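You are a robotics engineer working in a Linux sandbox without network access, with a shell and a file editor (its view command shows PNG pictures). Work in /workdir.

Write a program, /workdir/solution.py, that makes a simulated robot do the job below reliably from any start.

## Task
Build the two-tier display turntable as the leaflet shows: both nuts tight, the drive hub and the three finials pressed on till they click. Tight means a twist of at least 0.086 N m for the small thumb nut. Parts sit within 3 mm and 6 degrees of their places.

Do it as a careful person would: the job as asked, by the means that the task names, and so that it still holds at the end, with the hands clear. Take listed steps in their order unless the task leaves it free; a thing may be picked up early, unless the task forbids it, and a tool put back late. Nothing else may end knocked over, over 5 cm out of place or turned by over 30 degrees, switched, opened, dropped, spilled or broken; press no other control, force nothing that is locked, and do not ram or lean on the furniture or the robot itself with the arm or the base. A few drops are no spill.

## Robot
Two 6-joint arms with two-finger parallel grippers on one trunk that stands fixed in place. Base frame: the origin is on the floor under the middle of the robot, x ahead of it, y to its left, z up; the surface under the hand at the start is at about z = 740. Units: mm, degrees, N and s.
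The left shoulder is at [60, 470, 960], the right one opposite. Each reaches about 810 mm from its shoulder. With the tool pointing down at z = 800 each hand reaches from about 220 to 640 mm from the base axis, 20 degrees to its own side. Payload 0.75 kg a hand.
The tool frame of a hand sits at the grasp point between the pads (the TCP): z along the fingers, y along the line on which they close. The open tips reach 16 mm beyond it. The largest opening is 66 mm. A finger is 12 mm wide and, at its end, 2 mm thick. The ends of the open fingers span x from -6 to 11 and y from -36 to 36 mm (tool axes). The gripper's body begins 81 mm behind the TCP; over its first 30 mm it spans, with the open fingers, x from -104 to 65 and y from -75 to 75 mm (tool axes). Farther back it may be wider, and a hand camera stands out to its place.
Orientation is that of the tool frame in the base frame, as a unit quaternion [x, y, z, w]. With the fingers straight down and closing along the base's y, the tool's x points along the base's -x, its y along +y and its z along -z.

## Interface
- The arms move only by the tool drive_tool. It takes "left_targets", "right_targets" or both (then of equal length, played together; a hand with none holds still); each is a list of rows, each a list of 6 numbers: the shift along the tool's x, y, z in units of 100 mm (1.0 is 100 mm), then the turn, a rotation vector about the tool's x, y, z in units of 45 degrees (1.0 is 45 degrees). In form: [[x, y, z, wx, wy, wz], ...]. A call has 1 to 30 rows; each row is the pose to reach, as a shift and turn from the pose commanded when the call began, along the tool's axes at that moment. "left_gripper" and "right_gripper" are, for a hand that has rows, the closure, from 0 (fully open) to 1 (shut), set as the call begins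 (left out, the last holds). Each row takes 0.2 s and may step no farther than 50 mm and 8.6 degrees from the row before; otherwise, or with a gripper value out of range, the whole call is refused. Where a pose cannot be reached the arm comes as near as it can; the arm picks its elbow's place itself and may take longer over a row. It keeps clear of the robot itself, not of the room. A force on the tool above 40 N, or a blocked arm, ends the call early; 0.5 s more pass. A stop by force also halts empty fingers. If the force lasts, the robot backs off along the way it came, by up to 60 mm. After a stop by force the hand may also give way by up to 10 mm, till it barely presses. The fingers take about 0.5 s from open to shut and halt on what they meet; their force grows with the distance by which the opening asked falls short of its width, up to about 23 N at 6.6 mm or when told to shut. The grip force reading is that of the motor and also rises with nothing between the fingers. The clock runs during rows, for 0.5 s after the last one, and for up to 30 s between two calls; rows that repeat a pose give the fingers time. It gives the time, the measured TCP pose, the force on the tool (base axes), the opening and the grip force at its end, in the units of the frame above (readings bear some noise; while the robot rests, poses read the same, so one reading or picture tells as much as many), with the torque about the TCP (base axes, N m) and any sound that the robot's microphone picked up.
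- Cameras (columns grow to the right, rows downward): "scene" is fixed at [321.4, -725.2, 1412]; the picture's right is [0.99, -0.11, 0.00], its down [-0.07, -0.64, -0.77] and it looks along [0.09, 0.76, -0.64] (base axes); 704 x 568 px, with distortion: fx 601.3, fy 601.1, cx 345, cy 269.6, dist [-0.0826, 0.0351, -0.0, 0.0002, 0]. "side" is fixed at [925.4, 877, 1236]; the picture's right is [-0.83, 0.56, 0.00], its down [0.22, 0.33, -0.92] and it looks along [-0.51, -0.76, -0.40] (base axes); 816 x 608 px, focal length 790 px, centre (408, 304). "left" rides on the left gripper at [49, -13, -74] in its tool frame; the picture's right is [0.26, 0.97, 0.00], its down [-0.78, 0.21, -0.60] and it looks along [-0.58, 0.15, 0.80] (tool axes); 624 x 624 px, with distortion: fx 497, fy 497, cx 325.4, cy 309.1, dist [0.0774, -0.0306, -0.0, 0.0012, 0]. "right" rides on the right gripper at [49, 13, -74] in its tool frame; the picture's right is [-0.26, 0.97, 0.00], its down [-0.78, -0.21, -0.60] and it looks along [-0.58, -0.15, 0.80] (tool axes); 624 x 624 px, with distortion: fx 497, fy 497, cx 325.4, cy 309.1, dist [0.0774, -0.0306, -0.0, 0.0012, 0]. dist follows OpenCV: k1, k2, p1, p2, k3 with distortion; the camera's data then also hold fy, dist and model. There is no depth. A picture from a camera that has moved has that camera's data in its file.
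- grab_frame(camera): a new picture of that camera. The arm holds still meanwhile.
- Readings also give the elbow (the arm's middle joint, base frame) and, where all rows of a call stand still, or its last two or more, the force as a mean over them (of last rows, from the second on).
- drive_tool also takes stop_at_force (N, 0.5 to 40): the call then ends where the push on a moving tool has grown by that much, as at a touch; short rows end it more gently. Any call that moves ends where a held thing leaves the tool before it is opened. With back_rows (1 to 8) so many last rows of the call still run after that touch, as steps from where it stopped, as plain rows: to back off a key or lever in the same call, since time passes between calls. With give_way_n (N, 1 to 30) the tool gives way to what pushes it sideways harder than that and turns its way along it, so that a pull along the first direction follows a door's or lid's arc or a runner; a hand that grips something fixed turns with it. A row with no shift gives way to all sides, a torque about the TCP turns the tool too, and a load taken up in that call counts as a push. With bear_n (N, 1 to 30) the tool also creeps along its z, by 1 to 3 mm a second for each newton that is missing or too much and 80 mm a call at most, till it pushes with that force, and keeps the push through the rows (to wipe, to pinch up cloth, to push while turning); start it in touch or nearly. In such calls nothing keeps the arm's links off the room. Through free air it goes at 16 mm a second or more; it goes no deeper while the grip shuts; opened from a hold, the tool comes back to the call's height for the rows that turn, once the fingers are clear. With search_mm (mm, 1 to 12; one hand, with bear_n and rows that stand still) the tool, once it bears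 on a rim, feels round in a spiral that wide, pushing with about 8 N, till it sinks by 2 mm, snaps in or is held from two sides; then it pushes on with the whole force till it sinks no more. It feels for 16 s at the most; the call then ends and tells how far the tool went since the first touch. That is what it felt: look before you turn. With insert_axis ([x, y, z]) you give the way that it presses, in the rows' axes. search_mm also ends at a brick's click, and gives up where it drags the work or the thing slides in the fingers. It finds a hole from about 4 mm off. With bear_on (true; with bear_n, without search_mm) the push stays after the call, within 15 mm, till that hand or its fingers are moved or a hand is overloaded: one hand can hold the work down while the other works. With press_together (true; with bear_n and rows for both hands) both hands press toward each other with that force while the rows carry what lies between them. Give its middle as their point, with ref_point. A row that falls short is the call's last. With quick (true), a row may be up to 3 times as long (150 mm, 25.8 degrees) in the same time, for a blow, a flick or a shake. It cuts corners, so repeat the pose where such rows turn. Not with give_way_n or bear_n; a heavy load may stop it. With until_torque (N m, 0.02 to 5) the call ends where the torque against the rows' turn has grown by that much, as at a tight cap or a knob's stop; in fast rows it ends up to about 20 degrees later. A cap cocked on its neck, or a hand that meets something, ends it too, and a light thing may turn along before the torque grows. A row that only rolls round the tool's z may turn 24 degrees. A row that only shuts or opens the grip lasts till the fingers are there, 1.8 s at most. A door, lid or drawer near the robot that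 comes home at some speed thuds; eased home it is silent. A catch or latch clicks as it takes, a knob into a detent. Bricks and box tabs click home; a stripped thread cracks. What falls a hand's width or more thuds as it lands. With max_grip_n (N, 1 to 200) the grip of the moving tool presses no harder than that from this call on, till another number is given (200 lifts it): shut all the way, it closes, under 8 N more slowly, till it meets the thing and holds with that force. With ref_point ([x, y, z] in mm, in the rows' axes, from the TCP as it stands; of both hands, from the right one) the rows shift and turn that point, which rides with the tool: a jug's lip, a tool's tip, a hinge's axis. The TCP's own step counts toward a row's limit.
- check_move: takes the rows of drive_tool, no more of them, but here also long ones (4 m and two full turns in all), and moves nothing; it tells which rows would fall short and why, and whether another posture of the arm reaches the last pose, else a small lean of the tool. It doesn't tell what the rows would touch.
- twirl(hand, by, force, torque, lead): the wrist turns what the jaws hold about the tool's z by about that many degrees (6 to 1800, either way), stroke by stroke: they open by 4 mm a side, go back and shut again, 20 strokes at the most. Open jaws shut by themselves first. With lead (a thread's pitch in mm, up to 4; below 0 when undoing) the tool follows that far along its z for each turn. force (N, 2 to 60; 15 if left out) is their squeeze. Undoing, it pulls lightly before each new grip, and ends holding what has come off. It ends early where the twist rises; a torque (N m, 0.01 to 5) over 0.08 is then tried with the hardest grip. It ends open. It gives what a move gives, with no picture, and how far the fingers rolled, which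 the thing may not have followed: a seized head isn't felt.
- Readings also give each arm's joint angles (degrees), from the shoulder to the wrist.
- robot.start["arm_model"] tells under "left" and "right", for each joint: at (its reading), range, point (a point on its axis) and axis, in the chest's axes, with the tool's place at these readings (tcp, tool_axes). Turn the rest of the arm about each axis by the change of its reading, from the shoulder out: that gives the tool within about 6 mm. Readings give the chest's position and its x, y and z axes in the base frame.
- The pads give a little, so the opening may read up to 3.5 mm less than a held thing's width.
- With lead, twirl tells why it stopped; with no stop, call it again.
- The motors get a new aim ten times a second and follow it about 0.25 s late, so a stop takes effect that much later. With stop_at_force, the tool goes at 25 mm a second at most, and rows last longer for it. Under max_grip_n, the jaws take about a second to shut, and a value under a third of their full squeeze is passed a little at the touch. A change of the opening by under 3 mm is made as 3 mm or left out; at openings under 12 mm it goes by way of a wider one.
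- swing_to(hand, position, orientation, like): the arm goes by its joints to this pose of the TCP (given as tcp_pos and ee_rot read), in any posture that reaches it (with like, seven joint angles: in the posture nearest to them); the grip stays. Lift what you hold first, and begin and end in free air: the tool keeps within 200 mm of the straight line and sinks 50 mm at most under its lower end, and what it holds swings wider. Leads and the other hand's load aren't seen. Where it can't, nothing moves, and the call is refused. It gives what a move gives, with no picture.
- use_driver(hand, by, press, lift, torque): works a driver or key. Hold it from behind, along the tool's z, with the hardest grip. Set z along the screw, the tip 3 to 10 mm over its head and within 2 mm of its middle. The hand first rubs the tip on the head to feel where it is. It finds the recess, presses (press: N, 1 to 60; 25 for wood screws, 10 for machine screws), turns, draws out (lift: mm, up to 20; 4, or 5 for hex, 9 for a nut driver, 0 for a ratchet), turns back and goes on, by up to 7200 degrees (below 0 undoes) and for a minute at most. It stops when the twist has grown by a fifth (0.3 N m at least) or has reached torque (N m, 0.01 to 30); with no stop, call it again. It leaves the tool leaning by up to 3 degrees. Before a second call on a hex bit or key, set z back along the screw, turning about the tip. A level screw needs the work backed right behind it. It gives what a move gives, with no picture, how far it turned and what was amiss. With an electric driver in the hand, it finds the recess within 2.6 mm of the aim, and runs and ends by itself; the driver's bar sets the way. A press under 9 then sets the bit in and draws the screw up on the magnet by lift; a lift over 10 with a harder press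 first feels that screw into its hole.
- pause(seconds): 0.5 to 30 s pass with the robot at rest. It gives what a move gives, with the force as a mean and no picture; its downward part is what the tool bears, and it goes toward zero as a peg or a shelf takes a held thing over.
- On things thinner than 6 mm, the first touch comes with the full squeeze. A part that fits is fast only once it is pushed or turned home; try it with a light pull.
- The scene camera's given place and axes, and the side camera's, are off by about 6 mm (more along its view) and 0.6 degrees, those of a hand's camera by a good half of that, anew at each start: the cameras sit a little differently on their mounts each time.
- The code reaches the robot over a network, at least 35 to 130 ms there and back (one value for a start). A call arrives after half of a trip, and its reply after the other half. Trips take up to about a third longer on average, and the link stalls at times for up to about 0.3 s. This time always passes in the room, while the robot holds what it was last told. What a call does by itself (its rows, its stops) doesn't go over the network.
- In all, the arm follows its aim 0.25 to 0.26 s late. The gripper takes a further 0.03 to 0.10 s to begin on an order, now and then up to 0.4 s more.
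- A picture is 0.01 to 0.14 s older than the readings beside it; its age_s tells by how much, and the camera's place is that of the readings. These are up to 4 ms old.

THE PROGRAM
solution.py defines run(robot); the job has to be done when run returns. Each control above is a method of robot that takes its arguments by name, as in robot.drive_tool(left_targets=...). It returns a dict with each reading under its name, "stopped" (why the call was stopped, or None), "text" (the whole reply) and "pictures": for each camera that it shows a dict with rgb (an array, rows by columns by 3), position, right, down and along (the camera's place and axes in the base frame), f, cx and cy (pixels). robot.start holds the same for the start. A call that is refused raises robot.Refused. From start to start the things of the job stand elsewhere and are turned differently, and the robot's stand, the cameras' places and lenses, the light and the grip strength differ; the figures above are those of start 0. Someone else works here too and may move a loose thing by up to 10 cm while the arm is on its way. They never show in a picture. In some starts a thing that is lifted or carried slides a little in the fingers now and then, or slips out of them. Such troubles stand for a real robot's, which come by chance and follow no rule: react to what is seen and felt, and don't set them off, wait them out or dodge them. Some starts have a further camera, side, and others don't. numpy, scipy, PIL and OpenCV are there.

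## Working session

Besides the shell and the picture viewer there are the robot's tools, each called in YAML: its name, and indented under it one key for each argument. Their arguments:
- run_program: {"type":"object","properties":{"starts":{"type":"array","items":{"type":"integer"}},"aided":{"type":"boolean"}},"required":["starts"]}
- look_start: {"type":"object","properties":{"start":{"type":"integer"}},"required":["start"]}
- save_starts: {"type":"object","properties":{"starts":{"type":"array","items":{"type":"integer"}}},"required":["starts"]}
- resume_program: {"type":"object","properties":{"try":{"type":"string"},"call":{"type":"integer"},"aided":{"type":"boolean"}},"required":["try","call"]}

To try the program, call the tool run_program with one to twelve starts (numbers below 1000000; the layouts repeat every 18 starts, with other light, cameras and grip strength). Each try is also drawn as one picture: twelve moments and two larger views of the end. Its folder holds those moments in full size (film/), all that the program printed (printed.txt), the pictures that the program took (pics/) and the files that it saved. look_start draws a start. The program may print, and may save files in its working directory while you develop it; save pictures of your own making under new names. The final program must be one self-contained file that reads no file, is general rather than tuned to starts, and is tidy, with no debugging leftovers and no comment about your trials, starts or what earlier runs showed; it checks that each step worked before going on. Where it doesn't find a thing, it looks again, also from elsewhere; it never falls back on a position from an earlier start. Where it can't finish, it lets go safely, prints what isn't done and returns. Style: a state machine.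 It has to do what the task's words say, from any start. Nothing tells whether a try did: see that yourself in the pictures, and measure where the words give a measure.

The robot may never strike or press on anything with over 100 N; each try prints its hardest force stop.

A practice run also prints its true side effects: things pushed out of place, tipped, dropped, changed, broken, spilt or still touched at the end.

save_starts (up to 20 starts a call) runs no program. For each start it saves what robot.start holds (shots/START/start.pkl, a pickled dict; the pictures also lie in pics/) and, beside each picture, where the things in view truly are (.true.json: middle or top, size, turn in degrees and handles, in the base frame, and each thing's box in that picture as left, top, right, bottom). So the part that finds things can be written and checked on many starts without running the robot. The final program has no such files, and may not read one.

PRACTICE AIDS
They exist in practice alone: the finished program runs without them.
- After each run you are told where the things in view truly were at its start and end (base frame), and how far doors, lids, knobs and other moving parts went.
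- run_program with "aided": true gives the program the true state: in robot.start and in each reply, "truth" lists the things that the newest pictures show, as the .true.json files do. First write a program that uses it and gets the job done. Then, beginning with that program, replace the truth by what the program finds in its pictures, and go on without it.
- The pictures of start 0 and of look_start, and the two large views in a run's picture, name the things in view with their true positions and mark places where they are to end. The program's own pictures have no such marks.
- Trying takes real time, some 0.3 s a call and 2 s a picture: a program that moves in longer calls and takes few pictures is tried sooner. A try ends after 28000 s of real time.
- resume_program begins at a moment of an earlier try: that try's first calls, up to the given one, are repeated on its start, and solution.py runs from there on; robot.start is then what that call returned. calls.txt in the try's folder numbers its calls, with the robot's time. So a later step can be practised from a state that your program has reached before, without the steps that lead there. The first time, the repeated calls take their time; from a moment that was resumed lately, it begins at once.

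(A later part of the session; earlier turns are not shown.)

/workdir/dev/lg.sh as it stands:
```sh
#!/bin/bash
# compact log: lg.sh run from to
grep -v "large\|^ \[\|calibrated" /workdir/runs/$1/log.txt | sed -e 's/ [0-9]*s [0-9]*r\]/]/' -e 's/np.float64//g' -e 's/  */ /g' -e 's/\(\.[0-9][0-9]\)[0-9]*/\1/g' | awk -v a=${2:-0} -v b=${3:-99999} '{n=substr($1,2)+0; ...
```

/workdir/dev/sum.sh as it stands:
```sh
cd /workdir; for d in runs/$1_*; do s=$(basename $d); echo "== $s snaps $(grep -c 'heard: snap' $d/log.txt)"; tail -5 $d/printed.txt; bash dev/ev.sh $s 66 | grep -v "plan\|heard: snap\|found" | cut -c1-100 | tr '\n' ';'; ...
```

run_program:
  starts: [76,77,78,79,80,81,83,100]

```text
start 76: the program ran to its end; ended at 1654 s after 1369 calls; force stops 0; side effects: none; picture: runs/053_start76/film.png
truly, at the start (base frame, mm): green gear motor middle [540.0, 64.0, 767.0], turned -90.0 degrees; roller bracket middle [584.0, 257.0, 766.0], turned -67.0 degrees; orange roller middle [315.0, 85.0, 762.0], turned 177.0 degrees; roller bracket middle [410.0, 432.0, 766.0], turned -56.0 degrees; orange roller middle [315.0, 27.0, 762.0], turned 177.0 degrees; roller bracket middle [277.0, 342.0, 766.0], turned 90.0 degrees; orange roller middle [315.0, -31.0, 762.0], turned 177.0 degrees; roller bracket middle [327.0, 648.0, 766.0], turned -173.0 degrees; orange roller middle [315.0, -89.0, 762.0], turned 177.0 degrees; black platter middle [471.0, 609.0, 766.0], turned 10.0 degrees; pillar middle [455.0, 90.0, 788.0], turned -90.0 degrees; pillar middle [455.0, 40.0, 788.0], turned -90.0 degrees; pillar middle [455.0, -10.0, 788.0], turned -90.0 degrees; white upper tier middle [545.0, -70.0, 771.0], turned -90.0 degrees; small thumb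 nut middle [408.0, 88.0, 755.0], turned -23.0 degrees; small thumb nut middle [356.0, -70.0, 755.0], turned 6.0 degrees
truly, at the end (base frame, mm): green gear motor middle [441.0, 214.0, 779.0], turned -90.0 degrees; roller bracket middle [489.0, 287.0, 778.0], turned -135.0 degrees; orange roller middle [392.0, 190.0, 791.0], turned -44.0 degrees; roller bracket middle [489.0, 192.0, 778.0], turned -45.0 degrees; orange roller middle [490.0, 288.0, 791.0], turned -45.0 degrees; roller bracket middle [393.0, 288.0, 778.0], turned 135.0 degrees; orange roller middle [393.0, 287.0, 791.0], turned 47.0 degrees; roller bracket middle [393.0, 191.0, 778.0], turned 45.0 degrees; orange roller middle [490.0, 191.0, 791.0], turned 48.0 degrees; black platter middle [442.0, 239.0, 813.0], turned 0.0 degrees; pillar middle [398.0, 213.0, 848.0], turned -92.0 degrees; pillar middle [442.0, 291.0, 848.0], turned -74.0 degrees; pillar middle [488.0, 213.0, 848.0], turned -78.0 degrees; white upper tier middle [442.0, 239.0, 883.0], turned 0.0 degrees; small thumb nut middle [469.0, 225.0, 787.0], turned 180.0 degrees; small thumb nut middle [412.0, 225.0, 787.0], turned 14.0 degrees
Done: all parts are in place, both nuts withstood 0.092 N m, and 4 parts clicked.

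start 77: the program ran to its end; ended at 1720 s after 1381 calls; force stops 0; side effects: none; picture: runs/053_start77/film.png
truly, at the start (base frame, mm): green gear motor middle [658.0, 217.0, 767.0], turned -109.0 degrees; roller bracket middle [362.0, 123.0, 766.0], turned -180.0 degrees; orange roller middle [365.0, 35.0, 762.0], turned -176.0 degrees; roller bracket middle [361.0, 581.0, 766.0], turned 108.0 degrees; orange roller middle [365.0, -23.0, 762.0], turned -176.0 degrees; roller bracket middle [442.0, 311.0, 766.0], turned -23.0 degrees; orange roller middle [365.0, -81.0, 762.0], turned -176.0 degrees; roller bracket middle [326.0, 432.0, 766.0], turned 150.0 degrees; orange roller middle [365.0, -139.0, 762.0], turned -176.0 degrees; black platter middle [562.0, 517.0, 768.0], turned 34.0 degrees; pillar middle [505.0, 40.0, 788.0], turned -90.0 degrees; pillar middle [505.0, -10.0, 788.0], turned -90.0 degrees; pillar middle [505.0, -60.0, 788.0], turned -90.0 degrees; white upper tier middle [595.0, -120.0, 771.0], turned -90.0 degrees; small thumb nut middle [343.0, 184.0, 755.0], turned 15.0 degrees; small thumb nut middle [358.0, -176.0, 755.0], turned 52.0 degrees
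truly, at the end (base frame, mm): green gear motor middle [490.0, 166.0, 779.0], turned -90.0 degrees; roller bracket middle [538.0, 239.0, 778.0], turned -134.0 degrees; orange roller middle [537.0, 238.0, 791.0], turned -43.0 degrees; roller bracket middle [442.0, 143.0, 778.0], turned 45.0 degrees; orange roller middle [441.0, 143.0, 791.0], turned -36.0 degrees; roller bracket middle [442.0, 239.0, 778.0], turned -45.0 degrees; orange roller middle [538.0, 142.0, 791.0], turned -135.0 degrees; roller bracket middle [538.0, 143.0, 778.0], turned -45.0 degrees; orange roller middle [441.0, 239.0, 791.0], turned 45.0 degrees; black platter middle [490.0, 191.0, 813.0], turned 0.0 degrees; pillar middle [445.0, 165.0, 848.0], turned -90.0 degrees; pillar middle [535.0, 165.0, 848.0], turned -61.0 degrees; pillar middle [489.0, 243.0, 848.0], turned 139.0 degrees; white upper tier middle [490.0, 191.0, 883.0], turned 1.0 degrees; small thumb nut middle [461.0, 177.0, 787.0], turned 31.0 degrees; small thumb nut middle [518.0, 177.0, 787.0], turned 112.0 degrees
Done: all parts are in place, both nuts withstood 0.092 N m, and 4 parts clicked.

start 78: the program ran to its end; ended at 1646 s after 1269 calls; force stops 0; side effects: none; picture: runs/053_start78/film.png
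truly, at the start (base frame, mm): green gear motor middle [590.0, -36.0, 767.0], turned -90.0 degrees; roller bracket middle [420.0, 281.0, 766.0], turned 178.0 degrees; orange roller middle [365.0, -15.0, 762.0], turned 133.0 degrees; roller bracket middle [321.0, 337.0, 766.0], turned 74.0 degrees; orange roller middle [365.0, -73.0, 762.0], turned 133.0 degrees; roller bracket middle [336.0, 260.0, 766.0], turned -61.0 degrees; orange roller middle [365.0, -131.0, 762.0], turned 133.0 degrees; roller bracket middle [308.0, 476.0, 766.0], turned 116.0 degrees; orange roller middle [365.0, -189.0, 762.0], turned 133.0 degrees; black platter middle [503.0, 403.0, 771.0], turned 95.0 degrees; pillar middle [505.0, -10.0, 788.0], turned -90.0 degrees; pillar middle [505.0, -60.0, 788.0], turned -90.0 degrees; pillar middle [505.0, -110.0, 788.0], turned -90.0 degrees; white upper tier middle [595.0, -170.0, 771.0], turned -90.0 degrees; small thumb nut middle [466.0, -117.0, 755.0], turned -65.0 degrees; small thumb nut middle [285.0, -49.0, 755.0], turned 65.0 degrees
truly, at the end (base frame, mm): green gear motor middle [489.0, 116.0, 779.0], turned -90.0 degrees; roller bracket middle [538.0, 93.0, 778.0], turned 135.0 degrees; orange roller middle [538.0, 189.0, 791.0], turned -44.0 degrees; roller bracket middle [538.0, 189.0, 778.0], turned 46.0 degrees; orange roller middle [442.0, 189.0, 791.0], turned -135.0 degrees; roller bracket middle [441.0, 92.0, 778.0], turned -135.0 degrees; orange roller middle [538.0, 92.0, 791.0], turned -135.0 degrees; roller bracket middle [441.0, 189.0, 778.0], turned 135.0 degrees; orange roller middle [442.0, 93.0, 791.0], turned 135.0 degrees; black platter middle [490.0, 142.0, 813.0], turned 120.0 degrees; pillar middle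 [535.0, 116.0, 848.0], turned -93.0 degrees; pillar middle [490.0, 194.0, 848.0], turned -102.0 degrees; pillar middle [445.0, 116.0, 848.0], turned -139.0 degrees; white upper tier middle [490.0, 142.0, 883.0], turned 0.0 degrees; small thumb nut middle [461.0, 127.0, 787.0], turned -48.0 degrees; small thumb nut middle [518.0, 127.0, 787.0], turned 60.0 degrees
Done: all parts are in place, both nuts withstood 0.092 N m, and 4 parts clicked.

start 79: the program ran to its end; ended at 1448 s after 1151 calls; force stops 0; side effects: none; picture: runs/053_start79/film.png
truly, at the start (base frame, mm): green gear motor middle [639.0, 219.0, 767.0], turned -77.0 degrees; roller bracket middle [313.0, 508.0, 766.0], turned -49.0 degrees; orange roller middle [365.0, 35.0, 762.0], turned -173.0 degrees; roller bracket middle [455.0, 351.0, 766.0], turned 131.0 degrees; orange roller middle [365.0, -23.0, 762.0], turned -173.0 degrees; roller bracket middle [296.0, 290.0, 766.0], turned 72.0 degrees; orange roller middle [365.0, -81.0, 762.0], turned -173.0 degrees; roller bracket middle [578.0, 333.0, 766.0], turned -92.0 degrees; orange roller middle [365.0, -139.0, 762.0], turned -173.0 degrees; black platter middle [551.0, 515.0, 768.0], turned -157.0 degrees; pillar middle [505.0, 40.0, 788.0], turned -90.0 degrees; pillar middle [505.0, -10.0, 788.0], turned -90.0 degrees; pillar middle [505.0, -60.0, 788.0], turned -90.0 degrees; white upper tier middle [595.0, -120.0, 771.0], turned -90.0 degrees; small thumb nut middle [310.0, 15.0, 755.0], turned -73.0 degrees; small thumb nut middle [434.0, 39.0, 755.0], turned 31.0 degrees
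truly, at the end (base frame, mm): green gear motor middle [492.0, 165.0, 779.0], turned -90.0 degrees; roller bracket middle [540.0, 239.0, 778.0], turned -135.0 degrees; orange roller middle [539.0, 239.0, 791.0], turned 135.0 degrees; roller bracket middle [443.0, 238.0, 778.0], turned 135.0 degrees; orange roller middle [444.0, 142.0, 791.0], turned 135.0 degrees; roller bracket middle [444.0, 142.0, 778.0], turned 45.0 degrees; orange roller middle [443.0, 238.0, 791.0], turned -135.0 degrees; roller bracket middle [539.0, 143.0, 778.0], turned -45.0 degrees; orange roller middle [540.0, 143.0, 791.0], turned -135.0 degrees; black platter middle [493.0, 191.0, 813.0], turned 120.0 degrees; pillar middle [448.0, 165.0, 848.0], turned -76.0 degrees; pillar middle [493.0, 243.0, 848.0], turned -68.0 degrees; pillar middle [538.0, 165.0, 848.0], turned -90.0 degrees; white upper tier middle [493.0, 191.0, 883.0], turned 0.0 degrees; small thumb nut middle [520.0, 176.0, 787.0], turned -64.0 degrees; small thumb nut middle [463.0, 176.0, 787.0], turned 15.0 degrees
Done: all parts are in place, both nuts withstood 0.092 N m, and 4 parts clicked.

start 80: the program ran to its end; ended at 1403 s after 1073 calls; force stops 0; side effects: none; picture: runs/053_start80/film.png
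truly, at the start (base frame, mm): green gear motor middle [590.0, 114.0, 767.0], turned -90.0 degrees; roller bracket middle [619.0, 384.0, 766.0], turned 107.0 degrees; orange roller middle [365.0, 135.0, 762.0], turned -170.0 degrees; roller bracket middle [364.0, 335.0, 766.0], turned 81.0 degrees; orange roller middle [365.0, 77.0, 762.0], turned -170.0 degrees; roller bracket middle [372.0, 516.0, 766.0], turned -170.0 degrees; orange roller middle [365.0, 19.0, 762.0], turned -170.0 degrees; roller bracket middle [352.0, 573.0, 766.0], turned -54.0 degrees; orange roller middle [365.0, -39.0, 762.0], turned -170.0 degrees; black platter middle [499.0, 676.0, 765.0], turned 98.0 degrees; pillar middle [505.0, 140.0, 788.0], turned -90.0 degrees; pillar middle [505.0, 90.0, 788.0], turned -90.0 degrees; pillar middle [505.0, 40.0, 788.0], turned -90.0 degrees; white upper tier middle [595.0, -20.0, 771.0], turned -90.0 degrees; small thumb nut middle [297.0, 305.0, 755.0], turned -16.0 degrees; small thumb nut middle [366.0, 178.0, 755.0], turned -127.0 degrees
truly, at the end (base frame, mm): green gear motor middle [490.0, 265.0, 779.0], turned -90.0 degrees; roller bracket middle [442.0, 338.0, 778.0], turned 135.0 degrees; orange roller middle [539.0, 338.0, 791.0], turned -45.0 degrees; roller bracket middle [538.0, 338.0, 778.0], turned 45.0 degrees; orange roller middle [442.0, 338.0, 791.0], turned -135.0 degrees; roller bracket middle [442.0, 241.0, 778.0], turned -135.0 degrees; orange roller middle [539.0, 241.0, 791.0], turned -137.0 degrees; roller bracket middle [538.0, 242.0, 778.0], turned -45.0 degrees; orange roller middle [443.0, 242.0, 791.0], turned -45.0 degrees; black platter middle [491.0, 290.0, 813.0], turned 0.0 degrees; pillar middle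 [491.0, 342.0, 848.0], turned -59.0 degrees; pillar middle [537.0, 264.0, 848.0], turned -76.0 degrees; pillar middle [446.0, 264.0, 848.0], turned -77.0 degrees; white upper tier middle [491.0, 290.0, 883.0], turned 0.0 degrees; small thumb nut middle [519.0, 276.0, 787.0], turned 8.0 degrees; small thumb nut middle [461.0, 276.0, 787.0], turned -131.0 degrees
Done: all parts are in place, both nuts withstood 0.092 N m, and 4 parts clicked.

start 81: the program ran to its end; ended at 1583 s after 1239 calls; force stops 0; side effects: none; picture: runs/053_start81/film.png
truly, at the start (base frame, mm): green gear motor middle [571.0, -35.0, 767.0], turned -166.0 degrees; roller bracket middle [339.0, 443.0, 766.0], turned -4.0 degrees; orange roller middle [365.0, -15.0, 762.0], turned 166.0 degrees; roller bracket middle [627.0, 282.0, 766.0], turned 150.0 degrees; orange roller middle [365.0, -73.0, 762.0], turned 166.0 degrees; roller bracket middle [324.0, 488.0, 766.0], turned 87.0 degrees; orange roller middle [365.0, -131.0, 762.0], turned 166.0 degrees; roller bracket middle [306.0, 384.0, 766.0], turned -95.0 degrees; orange roller middle [365.0, -189.0, 762.0], turned 166.0 degrees; black platter middle [519.0, 467.0, 768.0], turned -92.0 degrees; pillar middle [505.0, -10.0, 788.0], turned -90.0 degrees; pillar middle [505.0, -60.0, 788.0], turned -90.0 degrees; pillar middle [505.0, -110.0, 788.0], turned -90.0 degrees; white upper tier middle [595.0, -170.0, 771.0], turned -90.0 degrees; small thumb nut middle [320.0, -224.0, 755.0], turned -101.0 degrees; small thumb nut middle [481.0, -221.0, 755.0], turned 21.0 degrees
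truly, at the end (base frame, mm): green gear motor middle [489.0, 115.0, 779.0], turned -90.0 degrees; roller bracket middle [538.0, 188.0, 778.0], turned 45.0 degrees; orange roller middle [539.0, 188.0, 791.0], turned -46.0 degrees; roller bracket middle [537.0, 92.0, 778.0], turned 134.0 degrees; orange roller middle [442.0, 188.0, 791.0], turned -135.0 degrees; roller bracket middle [441.0, 92.0, 778.0], turned 44.0 degrees; orange roller middle [538.0, 91.0, 791.0], turned -136.0 degrees; roller bracket middle [442.0, 189.0, 778.0], turned -46.0 degrees; orange roller middle [441.0, 93.0, 791.0], turned -48.0 degrees; black platter middle [490.0, 139.0, 813.0], turned -120.0 degrees; pillar middle [490.0, 191.0, 848.0], turned -73.0 degrees; pillar middle [535.0, 113.0, 848.0], turned -90.0 degrees; pillar middle [445.0, 113.0, 848.0], turned -89.0 degrees; white upper tier middle [491.0, 139.0, 883.0], turned 0.0 degrees; small thumb nut middle [461.0, 126.0, 787.0], turned 67.0 degrees; small thumb nut middle [518.0, 126.0, 787.0], turned 78.0 degrees
Done: all parts are in place, both nuts withstood 0.092 N m, and 4 parts clicked.

start 83: the program ran to its end; ended at 1675 s after 1235 calls; force stops 0; side effects: none; picture: runs/053_start83/film.png
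truly, at the start (base frame, mm): green gear motor middle [443.0, -176.0, 767.0], turned 128.0 degrees; roller bracket middle [495.0, 315.0, 766.0], turned -16.0 degrees; orange roller middle [365.0, 35.0, 762.0], turned 92.0 degrees; roller bracket middle [298.0, 567.0, 766.0], turned -35.0 degrees; orange roller middle [365.0, -23.0, 762.0], turned 92.0 degrees; roller bracket middle [368.0, 293.0, 766.0], turned -16.0 degrees; orange roller middle [365.0, -81.0, 762.0], turned 92.0 degrees; roller bracket middle [421.0, 345.0, 766.0], turned -161.0 degrees; orange roller middle [365.0, -139.0, 762.0], turned 92.0 degrees; black platter middle [519.0, 541.0, 767.0], turned 151.0 degrees; pillar middle [505.0, 40.0, 788.0], turned -90.0 degrees; pillar middle [505.0, -10.0, 788.0], turned -90.0 degrees; pillar middle [505.0, -60.0, 788.0], turned -90.0 degrees; white upper tier middle [595.0, -120.0, 771.0], turned -90.0 degrees; small thumb nut middle [289.0, -130.0, 755.0], turned -171.0 degrees; small thumb nut middle [447.0, 14.0, 755.0], turned -96.0 degrees
truly, at the end (base frame, mm): green gear motor middle [490.0, 165.0, 779.0], turned -90.0 degrees; roller bracket middle [442.0, 142.0, 778.0], turned 45.0 degrees; orange roller middle [538.0, 238.0, 791.0], turned -45.0 degrees; roller bracket middle [538.0, 238.0, 778.0], turned -135.0 degrees; orange roller middle [442.0, 142.0, 791.0], turned 135.0 degrees; roller bracket middle [538.0, 141.0, 778.0], turned -45.0 degrees; orange roller middle [539.0, 141.0, 791.0], turned -135.0 degrees; roller bracket middle [442.0, 238.0, 778.0], turned 135.0 degrees; orange roller middle [442.0, 239.0, 791.0], turned 45.0 degrees; black platter middle [491.0, 190.0, 813.0], turned 121.0 degrees; pillar middle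 [447.0, 163.0, 848.0], turned -73.0 degrees; pillar middle [490.0, 242.0, 848.0], turned -71.0 degrees; pillar middle [537.0, 165.0, 848.0], turned -89.0 degrees; white upper tier middle [491.0, 189.0, 883.0], turned 1.0 degrees; small thumb nut middle [519.0, 176.0, 787.0], turned 151.0 degrees; small thumb nut middle [461.0, 176.0, 787.0], turned -175.0 degrees
Done: all parts are in place, both nuts withstood 0.092 N m, and 4 parts clicked.

start 100: the program ran to its end; ended at 1906 s after 1501 calls; force stops 0; side effects: none; picture: runs/053_start100/film.png
truly, at the start (base frame, mm): green gear motor middle [618.0, -157.0, 767.0], turned -173.0 degrees; roller bracket middle [367.0, 336.0, 766.0], turned 125.0 degrees; orange roller middle [365.0, -165.0, 762.0], turned 173.0 degrees; roller bracket middle [479.0, 364.0, 766.0], turned 119.0 degrees; orange roller middle [365.0, -223.0, 762.0], turned 173.0 degrees; roller bracket middle [551.0, 118.0, 766.0], turned 107.0 degrees; orange roller middle [365.0, -281.0, 762.0], turned 173.0 degrees; roller bracket middle [410.0, 390.0, 766.0], turned -123.0 degrees; orange roller middle [365.0, -339.0, 762.0], turned 173.0 degrees; black platter middle [530.0, 235.0, 771.0], turned -90.0 degrees; pillar middle [505.0, -160.0, 788.0], turned -90.0 degrees; pillar middle [505.0, -210.0, 788.0], turned -90.0 degrees; pillar middle [505.0, -260.0, 788.0], turned -90.0 degrees; white upper tier middle [595.0, -320.0, 771.0], turned -90.0 degrees; small thumb nut middle [367.0, -12.0, 755.0], turned -119.0 degrees; small thumb nut middle [611.0, -59.0, 755.0], turned 69.0 degrees
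truly, at the end (base frame, mm): green gear motor middle [487.0, -35.0, 779.0], turned -90.0 degrees; roller bracket middle [536.0, -58.0, 778.0], turned -45.0 degrees; orange roller middle [536.0, 38.0, 791.0], turned -45.0 degrees; roller bracket middle [535.0, 38.0, 778.0], turned 45.0 degrees; orange roller middle [440.0, -58.0, 791.0], turned 133.0 degrees; roller bracket middle [439.0, -58.0, 778.0], turned 45.0 degrees; orange roller middle [536.0, -58.0, 791.0], turned -140.0 degrees; roller bracket middle [440.0, 39.0, 778.0], turned 135.0 degrees; orange roller middle [440.0, 38.0, 791.0], turned 45.0 degrees; black platter middle [488.0, -9.0, 813.0], turned -120.0 degrees; pillar middle [489.0, 43.0, 848.0], turned -90.0 degrees; pillar middle [533.0, -35.0, 848.0], turned -76.0 degrees; pillar middle [443.0, -34.0, 848.0], turned -75.0 degrees; white upper tier middle [488.0, -8.0, 883.0], turned 0.0 degrees; small thumb nut middle [459.0, -24.0, 787.0], turned -132.0 degrees; small thumb nut middle [516.0, -24.0, 787.0], turned -18.0 degrees
Done: all parts are in place, both nuts withstood 0.092 N m, and 4 parts clicked.
```

```bash
cd /workdir && export OMP_NUM_THREADS=1 && bash dev/sum.sh 053; cat dev/ev.sh; cat dev/pr.py
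```

```text
== 053_start100 snaps 4
Done: all parts are in place, both nuts withstood 0.092 N m, and 4 parts clicked.
[317] LOSE nut [613 -61 758];
== 053_start76 snaps 4
Done: all parts are in place, both nuts withstood 0.092 N m, and 4 parts clicked.
[126] BLOCKED 13.0;[141] BLOCKED 12.6;[155] BLOCKED 12.6;[177] BLOCKED 13.1;[180] PUT BACK 4;[220] BLOCKED 12.4;[409] BLOCKED 14.5;[422] BLOCKED 13.5;[719] BLOCKED 9.1;[733] BLOCKED 9.0;[747] BLOCKED 10.0;[760] BLOCKED 8.3;[766] PUT BACK 4;[997] BLOCKED 19.1;[1013] BLOCKED 19.6;
== 053_start77 snaps 4
Done: all parts are in place, both nuts withstood 0.092 N m, and 4 parts clicked.
[272] REPLY drive_tool stopped in row 7 (left hand): the held thing left the tool; the commanded pos;[272] RECOVER;[932] REPLY drive_tool stopped in row 10 (left hand): the held thing left the tool; the commanded po;[932] RECOVER;[934] LOSE platter [549 317 841];[959] REPLY drive_tool stopped in row 6 (left hand): the held thing left the tool; the commanded pos;[959] RECOVER;[961] LOSE platter [537 285 845];
== 053_start78 snaps 4
Done: all parts are in place, both nuts withstood 0.092 N m, and 4 parts clicked.

== 053_start79 snaps 4
Done: all parts are in place, both nuts withstood 0.092 N m, and 4 parts clicked.

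== 053_start80 snaps 4
Done: all parts are in place, both nuts withstood 0.092 N m, and 4 parts clicked.
[979] LOSE finial [304 17 762];
== 053_start81 snaps 4
Done: all parts are in place, both nuts withstood 0.092 N m, and 4 parts clicked.
[166] BLOCKED 11.4;
== 053_start83 snaps 4
Done: all parts are in place, both nuts withstood 0.092 N m, and 4 parts clicked.

053_start100 hubG15:20/16N/1.1S finG25:13/17N/0.2S finT:creepS finG5:16/22N/0.6- finT:20/24N/0.7S | 
053_start76 hubT:creepS finG5:16/20N/0.7S finT:creepS finT:creepS | mot13.0@126 mot12.6@141 mot12.6@155 mot13.1@177 mot12.4@220 nut14.5@409 nut13.5@422 bra9.1@719 bra9.0@733 bra10.0@747 bra8.3@760 rol19.1@997 rol19.6@1013
053_start77 hubG5:24/24N/0.4S finG5:20/23N/0.7- finT:20/28N/0.3S finT:creepS finG5:20/28N/1.1- finT:16/23N/0.6S | 
053_start78 hubG0:10/17N/0.4S finG30:24/28N/0.7- finT:16/20N/0.6S finG40:20/22N/0.2- finT:27/32N/1.6- finT:24/21N/1.2S finT:creepS | 
053_start79 hubG5:16/16N/0.2S finT:creepS finG4:20/20N/1.0S finG5:16/24N/0.8- finT:20/28N/0.6S | 
053_start80 hubG5:20/20N/0.3S finG35:13/17N/0.5S finG5:16/20N/0.9- finT:13/18N/0.9S finT:creepS | 
053_start81 hubG5:10/14N/0.2S finG40:20/20N/0.3S finG5:13/18N/0.9S finT:creepS | nut11.4@166
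053_start83 hubG5:creepS finT:creepS finG5:20/21N/1.0- finT:16/19N/0.3S finG5:20/22N/0.8- finT:20/20N/1.0S | 
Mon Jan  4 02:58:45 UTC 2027
#!/bin/bash
# key events only
grep -E "plan|LOSE|DROP|PUT BACK|BLOCKED|NOT SEATED|RECOVER|REPLY|REFUSED|found" /workdir/runs/$1/log.txt | grep -v "torque" | sed -e 's/ [0-9]*s [0-9]*r\]/]/' -e 's/  */ /g' -e 's/\.\([] ]\)/\1/g' -e 's/ True//' -e 's/costs //' | awk -v a=${2:-64} -v b=${3:-99999} '{n=substr($1,2)+0; if(n>=a&&n<=b)print}' | cut -c1-${W:-110}
import glob,re,sys
for r in sorted(sum((glob.glob(f'runs/{p}_*/log.txt') for p in sys.argv[1:]),[])):
    L=open(r).read().splitlines();out=[];i=0;kind=None;tilt=0;bl=[]
    while i<len(L):
        l=L[i]
        if '] plan ' in l: kind=l.split()[4][:3];tilt=l.split()[-1]
        if 'BLOCKED' in l: bl.append(f"{kind}{l.split()[-1]}@{l.split()[0][1:]}")
        if '   press ' in l or 'heard: snap' in l or 'heard: pop' in l:
            mode='G' if 'inserted' in L[i-1] or any('inserted' in x for x in L[i:i+3]) else 'T';j=i;snap='';last=None
            while j<len(L) and ('   press ' in L[j] or 'REPLY' in L[j]):
                if 'snap' in L[j]: snap+='S'
                if 'pop' in L[j]: snap+='P'
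                if 'limit' in L[j]: snap+='!'
                if '   press ' in L[j]: last=[float(x) for x in re.findall(r'-?\d+\.?\d*',L[j].split('press')[1])]
                j+=1
            out.append(f"{kind}{mode}{tilt if mode=='G' else ''}:"+(f"{last[0]:.0f}/{last[5]:.0f}N/{last[2]:.1f}" if last else 'creep')+(snap or '-'))
            i=j;continue
        i+=1
    print(r.split('/')[1],' '.join(out),'|',' '.join(bl))
```

View /workdir/runs/053_start100/film.png

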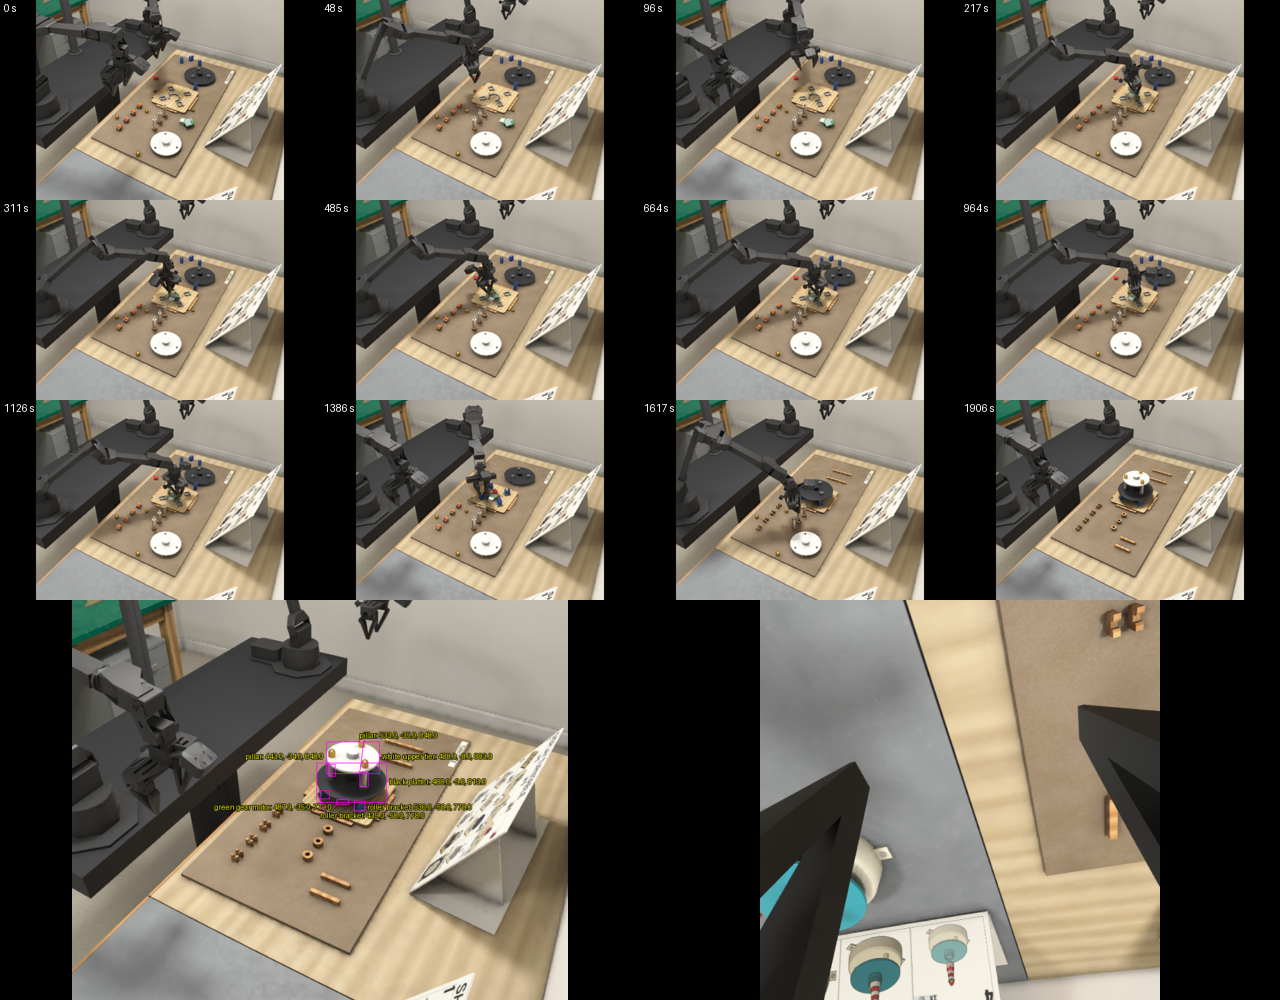

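```bash
cd /workdir && head -30 runs/053_start76/log.txt | cut -c1-200; bash dev/lg.sh 053_start76 108 145 | cut -c1-120; cat src/h_find.py
```

```text
[29 43s 75r] large base 3 0.48 0.87 870 [442.87 241.27 758.91   0.14   0.14   0.82]
[29 43s 76r] large tier 5 0.45 0.8 256 [548.76 -66.87 757.75   0.46   0.27   0.76]
[63 111s 177r]    yaw 0.21 11 -10.5 1.1 0.38
[63 111s 177r]    yaw 0.32 11 -3.0 1.7 0.44
[63 111s 177r]    yaw 0.69 11 0.0 4.8 0.69
[63 111s 177r]    yaw 0.08 11 -6.0 1.0 0.36
[63 111s 178r]    yaw 0.24 11 -9.0 1.6 0.39
[63 111s 183r] calibrated 23 rms [0.4 0.2 0.1 0.4 0.2 0.2 0.3 0.3 0.1 0.2 0.4 0.4 0.2 0.4 0.4 0.3 0.2 0.8 0.6 0.2 0.4 0.3 0.2] [[-0.01 -0.12  0.1   0.09 -0.56 -0.76]
 [ 0.18  1.14 -3.1   0.02 -0.04  0.  ]
 [ 1.11 -0.64 -1.47  0.1   0.1   0.  ]
 [ 0.86  0.05 -0.28 -2.87  2.12  1.91]
 [ 7.73  3.74 -4.83 -0.02  0.04 -0.  ]
 [ 0.13 -0.13  0.03 -0.11 -0.02  0.  ]] [array([441.81, 240.86, 757.69,  -0.01,  -0.03,  -0.01]), array([546.62, -69.05, 758.31,  -0.01,  -0.02,  -0.04])]
[63 111s 189r] calibrated 23 rms [0.4 0.2 0.1 0.4 0.2 0.2 0.4 0.3 0.1 0.2 0.4 0.4 0.2 0.4 0.4 0.3 0.2 0.8 0.6 0.2 0.4 0.3 0.2] [[-0.02 -0.13  0.1   0.09 -0.56 -0.76]
 [ 0.06  0.97 -3.02  0.02 -0.03  0.  ]
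 [ 1.11 -0.64 -1.46  0.1   0.1   0.  ]
 [ 0.87  0.05 -0.28 -2.87  2.12  1.92]
 [ 7.76  3.59 -4.74 -0.02  0.03 -0.  ]
 [ 0.12 -0.13  0.02 -0.11 -0.02  0.  ]] [array([441.72, 240.76, 757.78,  -0.01,  -0.03,   0.  ]), array([546.59, -69.13, 758.4 ,  -0.01,  -0.02,  -0.02])]
[63 111s 197r] large platter 0 0.64 0.81 538 [472.98 608.71 752.87  -2.76   3.28  99.8 ]
[63 111s 197r] found platter  [473. 609. 761.] [ -3.   3. 100.]
[63 111s 203r]   patch 16 [('motor', 0.65, 0.55)] [542.  76. 747.]
[63 111s 203r] found motor  [542.  65. 764.] [-0. -0. -0.]
[63 111s 204r]   patch 6 [('bracket', 0.67, 0.61)] [329. 649. 745.]
[63 111s 204r] found bracket  [329. 649. 762.] [ 0. -0.  7.]
[63 111s 204r]   patch 10 [('bracket', 0.79, 0.71)] [586. 258. 746.]
[63 111s 204r] found bracket  [586. 258. 763.] [ -1.   0. 113.]
[63 111s 205r]   patch 10 [('bracket', 0.53, 0.32)] [412. 433. 781.]
[63 111s 205r] found bracket VAGUE [412. 433. 763.] [ 85. 159.   0.]
[63 111s 205r]   patch 12 [('bracket', 0.67, 0.6)] [279. 343. 745.]
 creep 0 [1.62 0.74]; creep 0 [0.68 0.25];
[109] grip at [0.68 0.25]
[110] gripped 48.1 49.3
[115] held 0.67 [-0.05 -0.61 -2.23 -0.29 -0.04 0.21]
[115] anchor base 0.83 359 [-0.16 -0.02 0.5 0.09 0.08 -0.01]
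 step 22.5 [23.65 0.96]; step 16.5 [19.8 1.84];
[118] held 0.67 [ 0.03 -0.03 -0.04 -0.03 -0.01 0.07]
[118] anchor base 0.84 351 [ 0.65 -0.21 0.27 0.02 0.05 0.03]
 step 13.5 [19.3 1.87]; again [15.14 2.73]; again [13.31 0.87]; again [13.08 0.41]; creep 0.0 [13.96 0.13]; creep 2.5 [1
[126] inserted [13.01 0.21]
[126] BLOCKED 13.0
[130] held 0.67 [-0. 0. -0.02 0. 0.09 0.03]
[130] anchor base 0.84 371 [-0.14 -0.12 0.17 0.06 0.05 -0.01]
 step 22.5 [21.78 1.15]; step 16.5 [16.62 1.39];
[134] held 0.67 [ 0. -0. -0.01 -0.03 -0.05 -0.02]
[134] anchor base 0.84 360 [0. 0.1 0.28 0.06 0.05 0.02]
 step 13.5 [14.02 0.74]; again [13.43 1.32]; again [12.91 0.28]; creep 0.0 [13.67 0.23]; creep 2.5 [13.46 0.41]; creep 5
[141] inserted [12.57 0.48]
[141] BLOCKED 12.6
 creep 0.0 [-0.08 0.08];
from g_world import *  # dev

# ---------------------------------------------------------------------------
# Finding large things in pictures, and calibrating the arms on them
# ---------------------------------------------------------------------------

MAT_COLOUR = np.array([1.12, 1.0, 0.825])


def peaks(view, kind, level, face, yaws, count=3):
    """Likely poses of a flat thing at a level, from the edges of its face at that height."""
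    grid = np.stack(np.meshgrid(*[np.arange(-450, 450, 2.5)] * 2, [0], indexing='ij'), -1)[:, :, 0]
    grid += view.on_level(view.middle, level + face)
    uv = view.project(grid)
    lab = sample(cv2.GaussianBlur(view.lab, (0, 0), 1.2), uv)
    gx, gy = np.gradient(lab, axis=(0, 1))
    scale = view.bare_of_fingers(uv) / ((gx**2 + gy**2).sum(2) + (0.04 * (lab[..., 0] + 30))**2)
    fields = [cv2.GaussianBlur(np.float32(f.sum(2) * scale), (0, 0), 1.0) for f in (gx**2 - gy**2, 2 * gx * gy)]
    edges = kind.shape.edges
    edges = edges[(np.abs(edges[:, 2] - face) < 4.5) & (np.abs(edges[:, 5]) < 0.1)]
    reach = int(np.abs(edges[:, :2]).max() * 1.45 / 2.5) + 1
    best, best_yaw = np.full(uv.shape[:2], -1.0), np.zeros(uv.shape[:2])
    for yaw in yaws:
        cells = np.round(apply(rz(yaw), edges[:, :3])[:, :2] / 2.5).astype(int) + reach
        angle = 2 * (np.arctan2(edges[:, 4], edges[:, 3]) + np.radians(yaw + 90))
        score = 0
        for field, weight in zip(fields, (np.cos(angle), np.sin(angle))):
            kernel = np.zeros((2 * reach + 1,) * 2, np.float32)
            np.add.at(kernel, tuple(cells.T), weight / len(edges))
            score = score + cv2.filter2D(field, -1, kernel, borderType=cv2.BORDER_CONSTANT)
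        best_yaw[score > best] = yaw
        best = np.maximum(best, score)
    found = []
    for _ in range(count):
        i, j = np.unravel_index(best.argmax(), best.shape)
        found.append((float(best[i, j]), shift(*grid[i, j, :2], level) @ rz(best_yaw[i, j])))
        best[max(i - 8, 0):i + 9, max(j - 8, 0):j + 9] = -1
    return found


def best_yaw(view, shape, pose, others=(), least_gain=5):
    """By how much to turn a disc about its axis so that its three holes, sleeves or pillars lie where they show.

    A turn has to make least_gain more edge samples fit.
    """
    coarse = view.shrunk(1.4 / view.scale_at(pose[:3, 3]))

    def agreement(yaw):
        edges = coarse.edges(shape, pose @ rz(yaw), others)
        marks = np.abs(np.linalg.norm(edges.points[:, :2], axis=1) - PILLAR_RADIUS) < 10
        return coarse.agreement(edges, pose @ rz(yaw))[marks] if marks.any() else np.zeros(1)

    here = agreement(0)
    if here.mean() > 0.42 and len(here) > 20:
        return 0.0
    gain, yaw = max(((agreement(yaw) - 0.25).sum(), yaw) for yaw in np.arange(-60, 60, 1.5))
    log('   yaw', round(here.mean(), 2), len(here), yaw, round(gain, 1), agreement(yaw).mean().round(2))  # dev
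    return yaw if gain > max((here - 0.25).sum(), 0) + least_gain else 0.0


def fit_large(view, kind, guess, reach, others=()):
    """A large thing in a view, from a guess that may be off by some pixels and, at first, in size."""
    best = None
    for nearer in (0, 12, -12, 24, -24):
        towards = unit(view.pose[:3, 3] - guess[:3, 3]) * nearer
        pose = view.slide(kind.shape, shift(*towards) @ guess, reach, others)[0]
        loose = doubt(pose, [20, 20, 20, 6, 6, 6])
        pose = view.fit(kind.shape, pose, loose, (10, 8, 6, 4, 3, 2, 1.5), others).pose
        if kind is not BASE:
            pose = pose @ rz(best_yaw(view, kind.shape, pose, others))
        fit = view.fit(kind.shape, pose, loose, (3, 1.5, 1.2), others)
        if best is None or fit.score > best.score:
            best = fit
        if best.score > 0.55:
            break
    return best


def fit_near(view, shape, pose, up, others):
    """The fit of a large shape that lies within a few mm of a pose; up is the doubt about its height."""
    stiffness, best = doubt(pose, [3, 3, up, 0.3, 0.3, 1.5]), None
    starts = [pose, view.slide(shape, pose, 10, others)[0]] + [shift(*polar(3, a)) @ pose for a in range(0, 360, 90)]
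    for number, start in enumerate(starts):
        fit = view.fit(shape, start, stiffness, (3, 2, 1.3, 1.2), others, pose)
        best = fit if best is None or fit.score > best.score else best
        if best.score > (0.62 if number else 0.7):
            break
    return best


def find_moved(view, shape, pose, others):
    """The fit of a large shape that may have slid and turned on the level."""
    edges = view.edges(shape, pose, others)
    coarse, options = view.shrunk(0.8 / view.scale_at(pose[:3, 3])), []
    if len(edges.points) < 120:
        return Fit(pose, 0.0, 0, None)
    for x, y, yaw in product((-30, -10, 10, 30), (-30, -10, 10, 30), (-5, 0, 5)):
        start, score = coarse.slide(shape, shift(x, y) @ pose @ rz(yaw), 10, others)
        options.append((score, placed(start, view.on_level(view.project(start[:3, 3]), pose[2, 3]))))
    fits = []
    for _, start in sorted(options, key=lambda option: -option[0])[:4]:
        stiffness = doubt(start, [15, 15, 1.0, 0.3, 0.3, 4])
        rough = coarse.fit(shape, start, stiffness, (4, 3, 2, 1.5), others)
        fits.append(view.fit(shape, rough.pose, stiffness, (3, 2, 1.3, 1.2), others, start))
    return max(fits, key=lambda fit: fit.score)


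def find_large(views, kind, level=TABLE_TOP + MAT + 10):
    """The best sighting of the base, the platter or the tier in some views, as (view, fit), or None."""
    face = {BASE: 4, PLATTER: 5, TIER: 4.9}[kind]
    yaws, turns = (range(-45, 45, 6), (0, 90, 180, 270)) if kind is BASE else (range(0, 120, 10), (0,))
    options = [(score, k, pose) for k, view in enumerate(views)
               for score, pose in peaks(view, kind, level, face, yaws, 2)]
    found = []
    for _, k, pose in sorted(options, key=lambda option: -option[0])[:5]:
        fit = max((fit_large(views[k], kind, pose @ rz(yaw), 8) for yaw in turns), key=lambda fit: fit.score)
        log('large', kind.name, k, round(_, 2), round(fit.score, 2), fit.count, to_twist(fit.pose))  # dev
        if fit.score > 0.45 and fit.count > 0.3 * len(kind.shape.edges) and abs(fit.pose[2, 3] - pose[2, 3]) < 35:
            found.append((views[k], fit))
            if fit.score > 0.65:
                break
    return max(found, key=lambda sighting: sighting[1].score, default=None)


def fit_fingers(arm, view):
    """The camera's pose on the gripper from the fingers' edges, and how well they fit."""
    view = copy(view)
    view.pose, view.blockers, pose = arm.listed_mount, [], np.eye(4)
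    stiffness = doubt(pose, [4, 4, 4, 0.4, 0.4, 0.4])
    fit = view.fit(finger_shape(round(view.width)), pose, stiffness, (30, 20, 12, 6, 3, 1.5, 1.2))
    return inv(fit.pose) @ arm.listed_mount, fit.score


def mat_balance(sightings):
    """The gains that give the mat around the sighted things its known colour."""
    colours = []
    for view, thing, fit in sightings:
        ring = [polar(thing.kind.shape.radius + r, a) for r in (20, 35, 50) for a in range(0, 360, 6)]
        ring = np.c_[fit.pose[:2, 3] + ring, np.full(len(ring), fit.pose[2, 3] - PLATE)]
        uv = view.project(ring)
        colours.append(sample(view.rgb, uv[None])[0, view.bare_of_fingers(uv)] + 4)
    colours = np.concatenate(colours)
    return MAT_COLOUR / np.median(colours / colours[:, 1:2], axis=0)


def sight_landmarks(views, landmarks, reach):
    """The (view, landmark, fit) sightings of landmarks that lie within some pixels of where they are expected."""
    sightings = []
    for view in views:
        for thing in landmarks:
            if view.bare_of_fingers(view.project(thing.centre) + np.array([[0, 0], [0, -60]])).any():
                fit = fit_large(view, thing.kind, thing.pose, reach)
                if fit.score > 0.45 and fit.count > 0.25 * len(thing.kind.shape.edges):
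                    fit.pose = thing.kind.nearest(fit.pose, thing.pose)
                    sightings.append((view, thing, fit))
    return sightings


def adjust(arms, landmarks, sightings):
    """Finds the arms' errors and the poses of level landmarks from (view, landmark, fit) sightings."""
    arm_of = np.array([arms.index(view.arm) for view, _, _ in sightings])
    mark_of = [landmarks.index(thing) for _, thing, _ in sightings]
    joints = np.array([view.q for view, _, _ in sightings])
    cameras = np.array([inv(fit.pose) @ view.pose for view, _, fit in sightings])
    stretch = 1 + 2 * ramp(joints[:, 2], 60, 35)
    weights = np.array([np.linalg.cholesky(inv(inv(fit.information) + np.diag(np.repeat([0.25 * s, 0.05], 3)**2))).T
                        for (_, _, fit), s in zip(sightings, stretch)])
    level = [shift(*thing.pose[:3, 3]) @ rz(heading(thing.pose[:, 0])) for thing in landmarks]
    per_arm = [1.5, 1.5, 1.5, 5, 4, 4] + [8] * 3 + [1] * 3 + [0.6, 0.6, 0.6, 0.12, 0.12, 0.08]
    expected = np.r_[per_arm, per_arm, np.tile([30, 30, 30, 0.05, 0.05, 10], len(landmarks))]

    def adopt(x):
        for arm, (offsets, place, mount) in zip(arms, x[:36].reshape(2, 3, 6)):
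            arm.offsets, arm.drift, arm.footing = offsets, place[:3], shift(*place[3:])
            arm.mount = to_pose(mount) @ arm.finger_mount
        for thing, pose, change in zip(landmarks, level, x[36:].reshape(-1, 6)):
            thing.pose = pose @ to_pose(change)

    def misses(x):
        adopt(x)
        seen_from = np.zeros_like(cameras)
        for i, arm in enumerate(arms):
            seen_from[arm_of == i] = arm.tool(joints[arm_of == i]) @ arm.mount
        marks = np.array([thing.pose for thing in landmarks])[mark_of]
        twists = to_twist(cameras @ inv(seen_from) @ marks)
        twists[:, 5] = wrap(twists[:, 5], np.array([thing.kind.period for thing in landmarks])[mark_of])
        return np.r_[(weights @ twists[..., None]).ravel(), x / expected]

    x = least_squares(misses, 0 * expected, x_scale=expected, loss='soft_l1', f_scale=20, max_nfev=30).x
    x = least_squares(misses, x, x_scale=expected, loss='cauchy', f_scale=3, max_nfev=30).x
    log('calibrated', len(sightings), 'rms', misses(x)[:-len(x)].reshape(-1, 6).std(1).round(1), x[:36].reshape(6, 6),  # dev
        [to_twist(t.pose) for t in landmarks])  # dev
    adopt(x)
```

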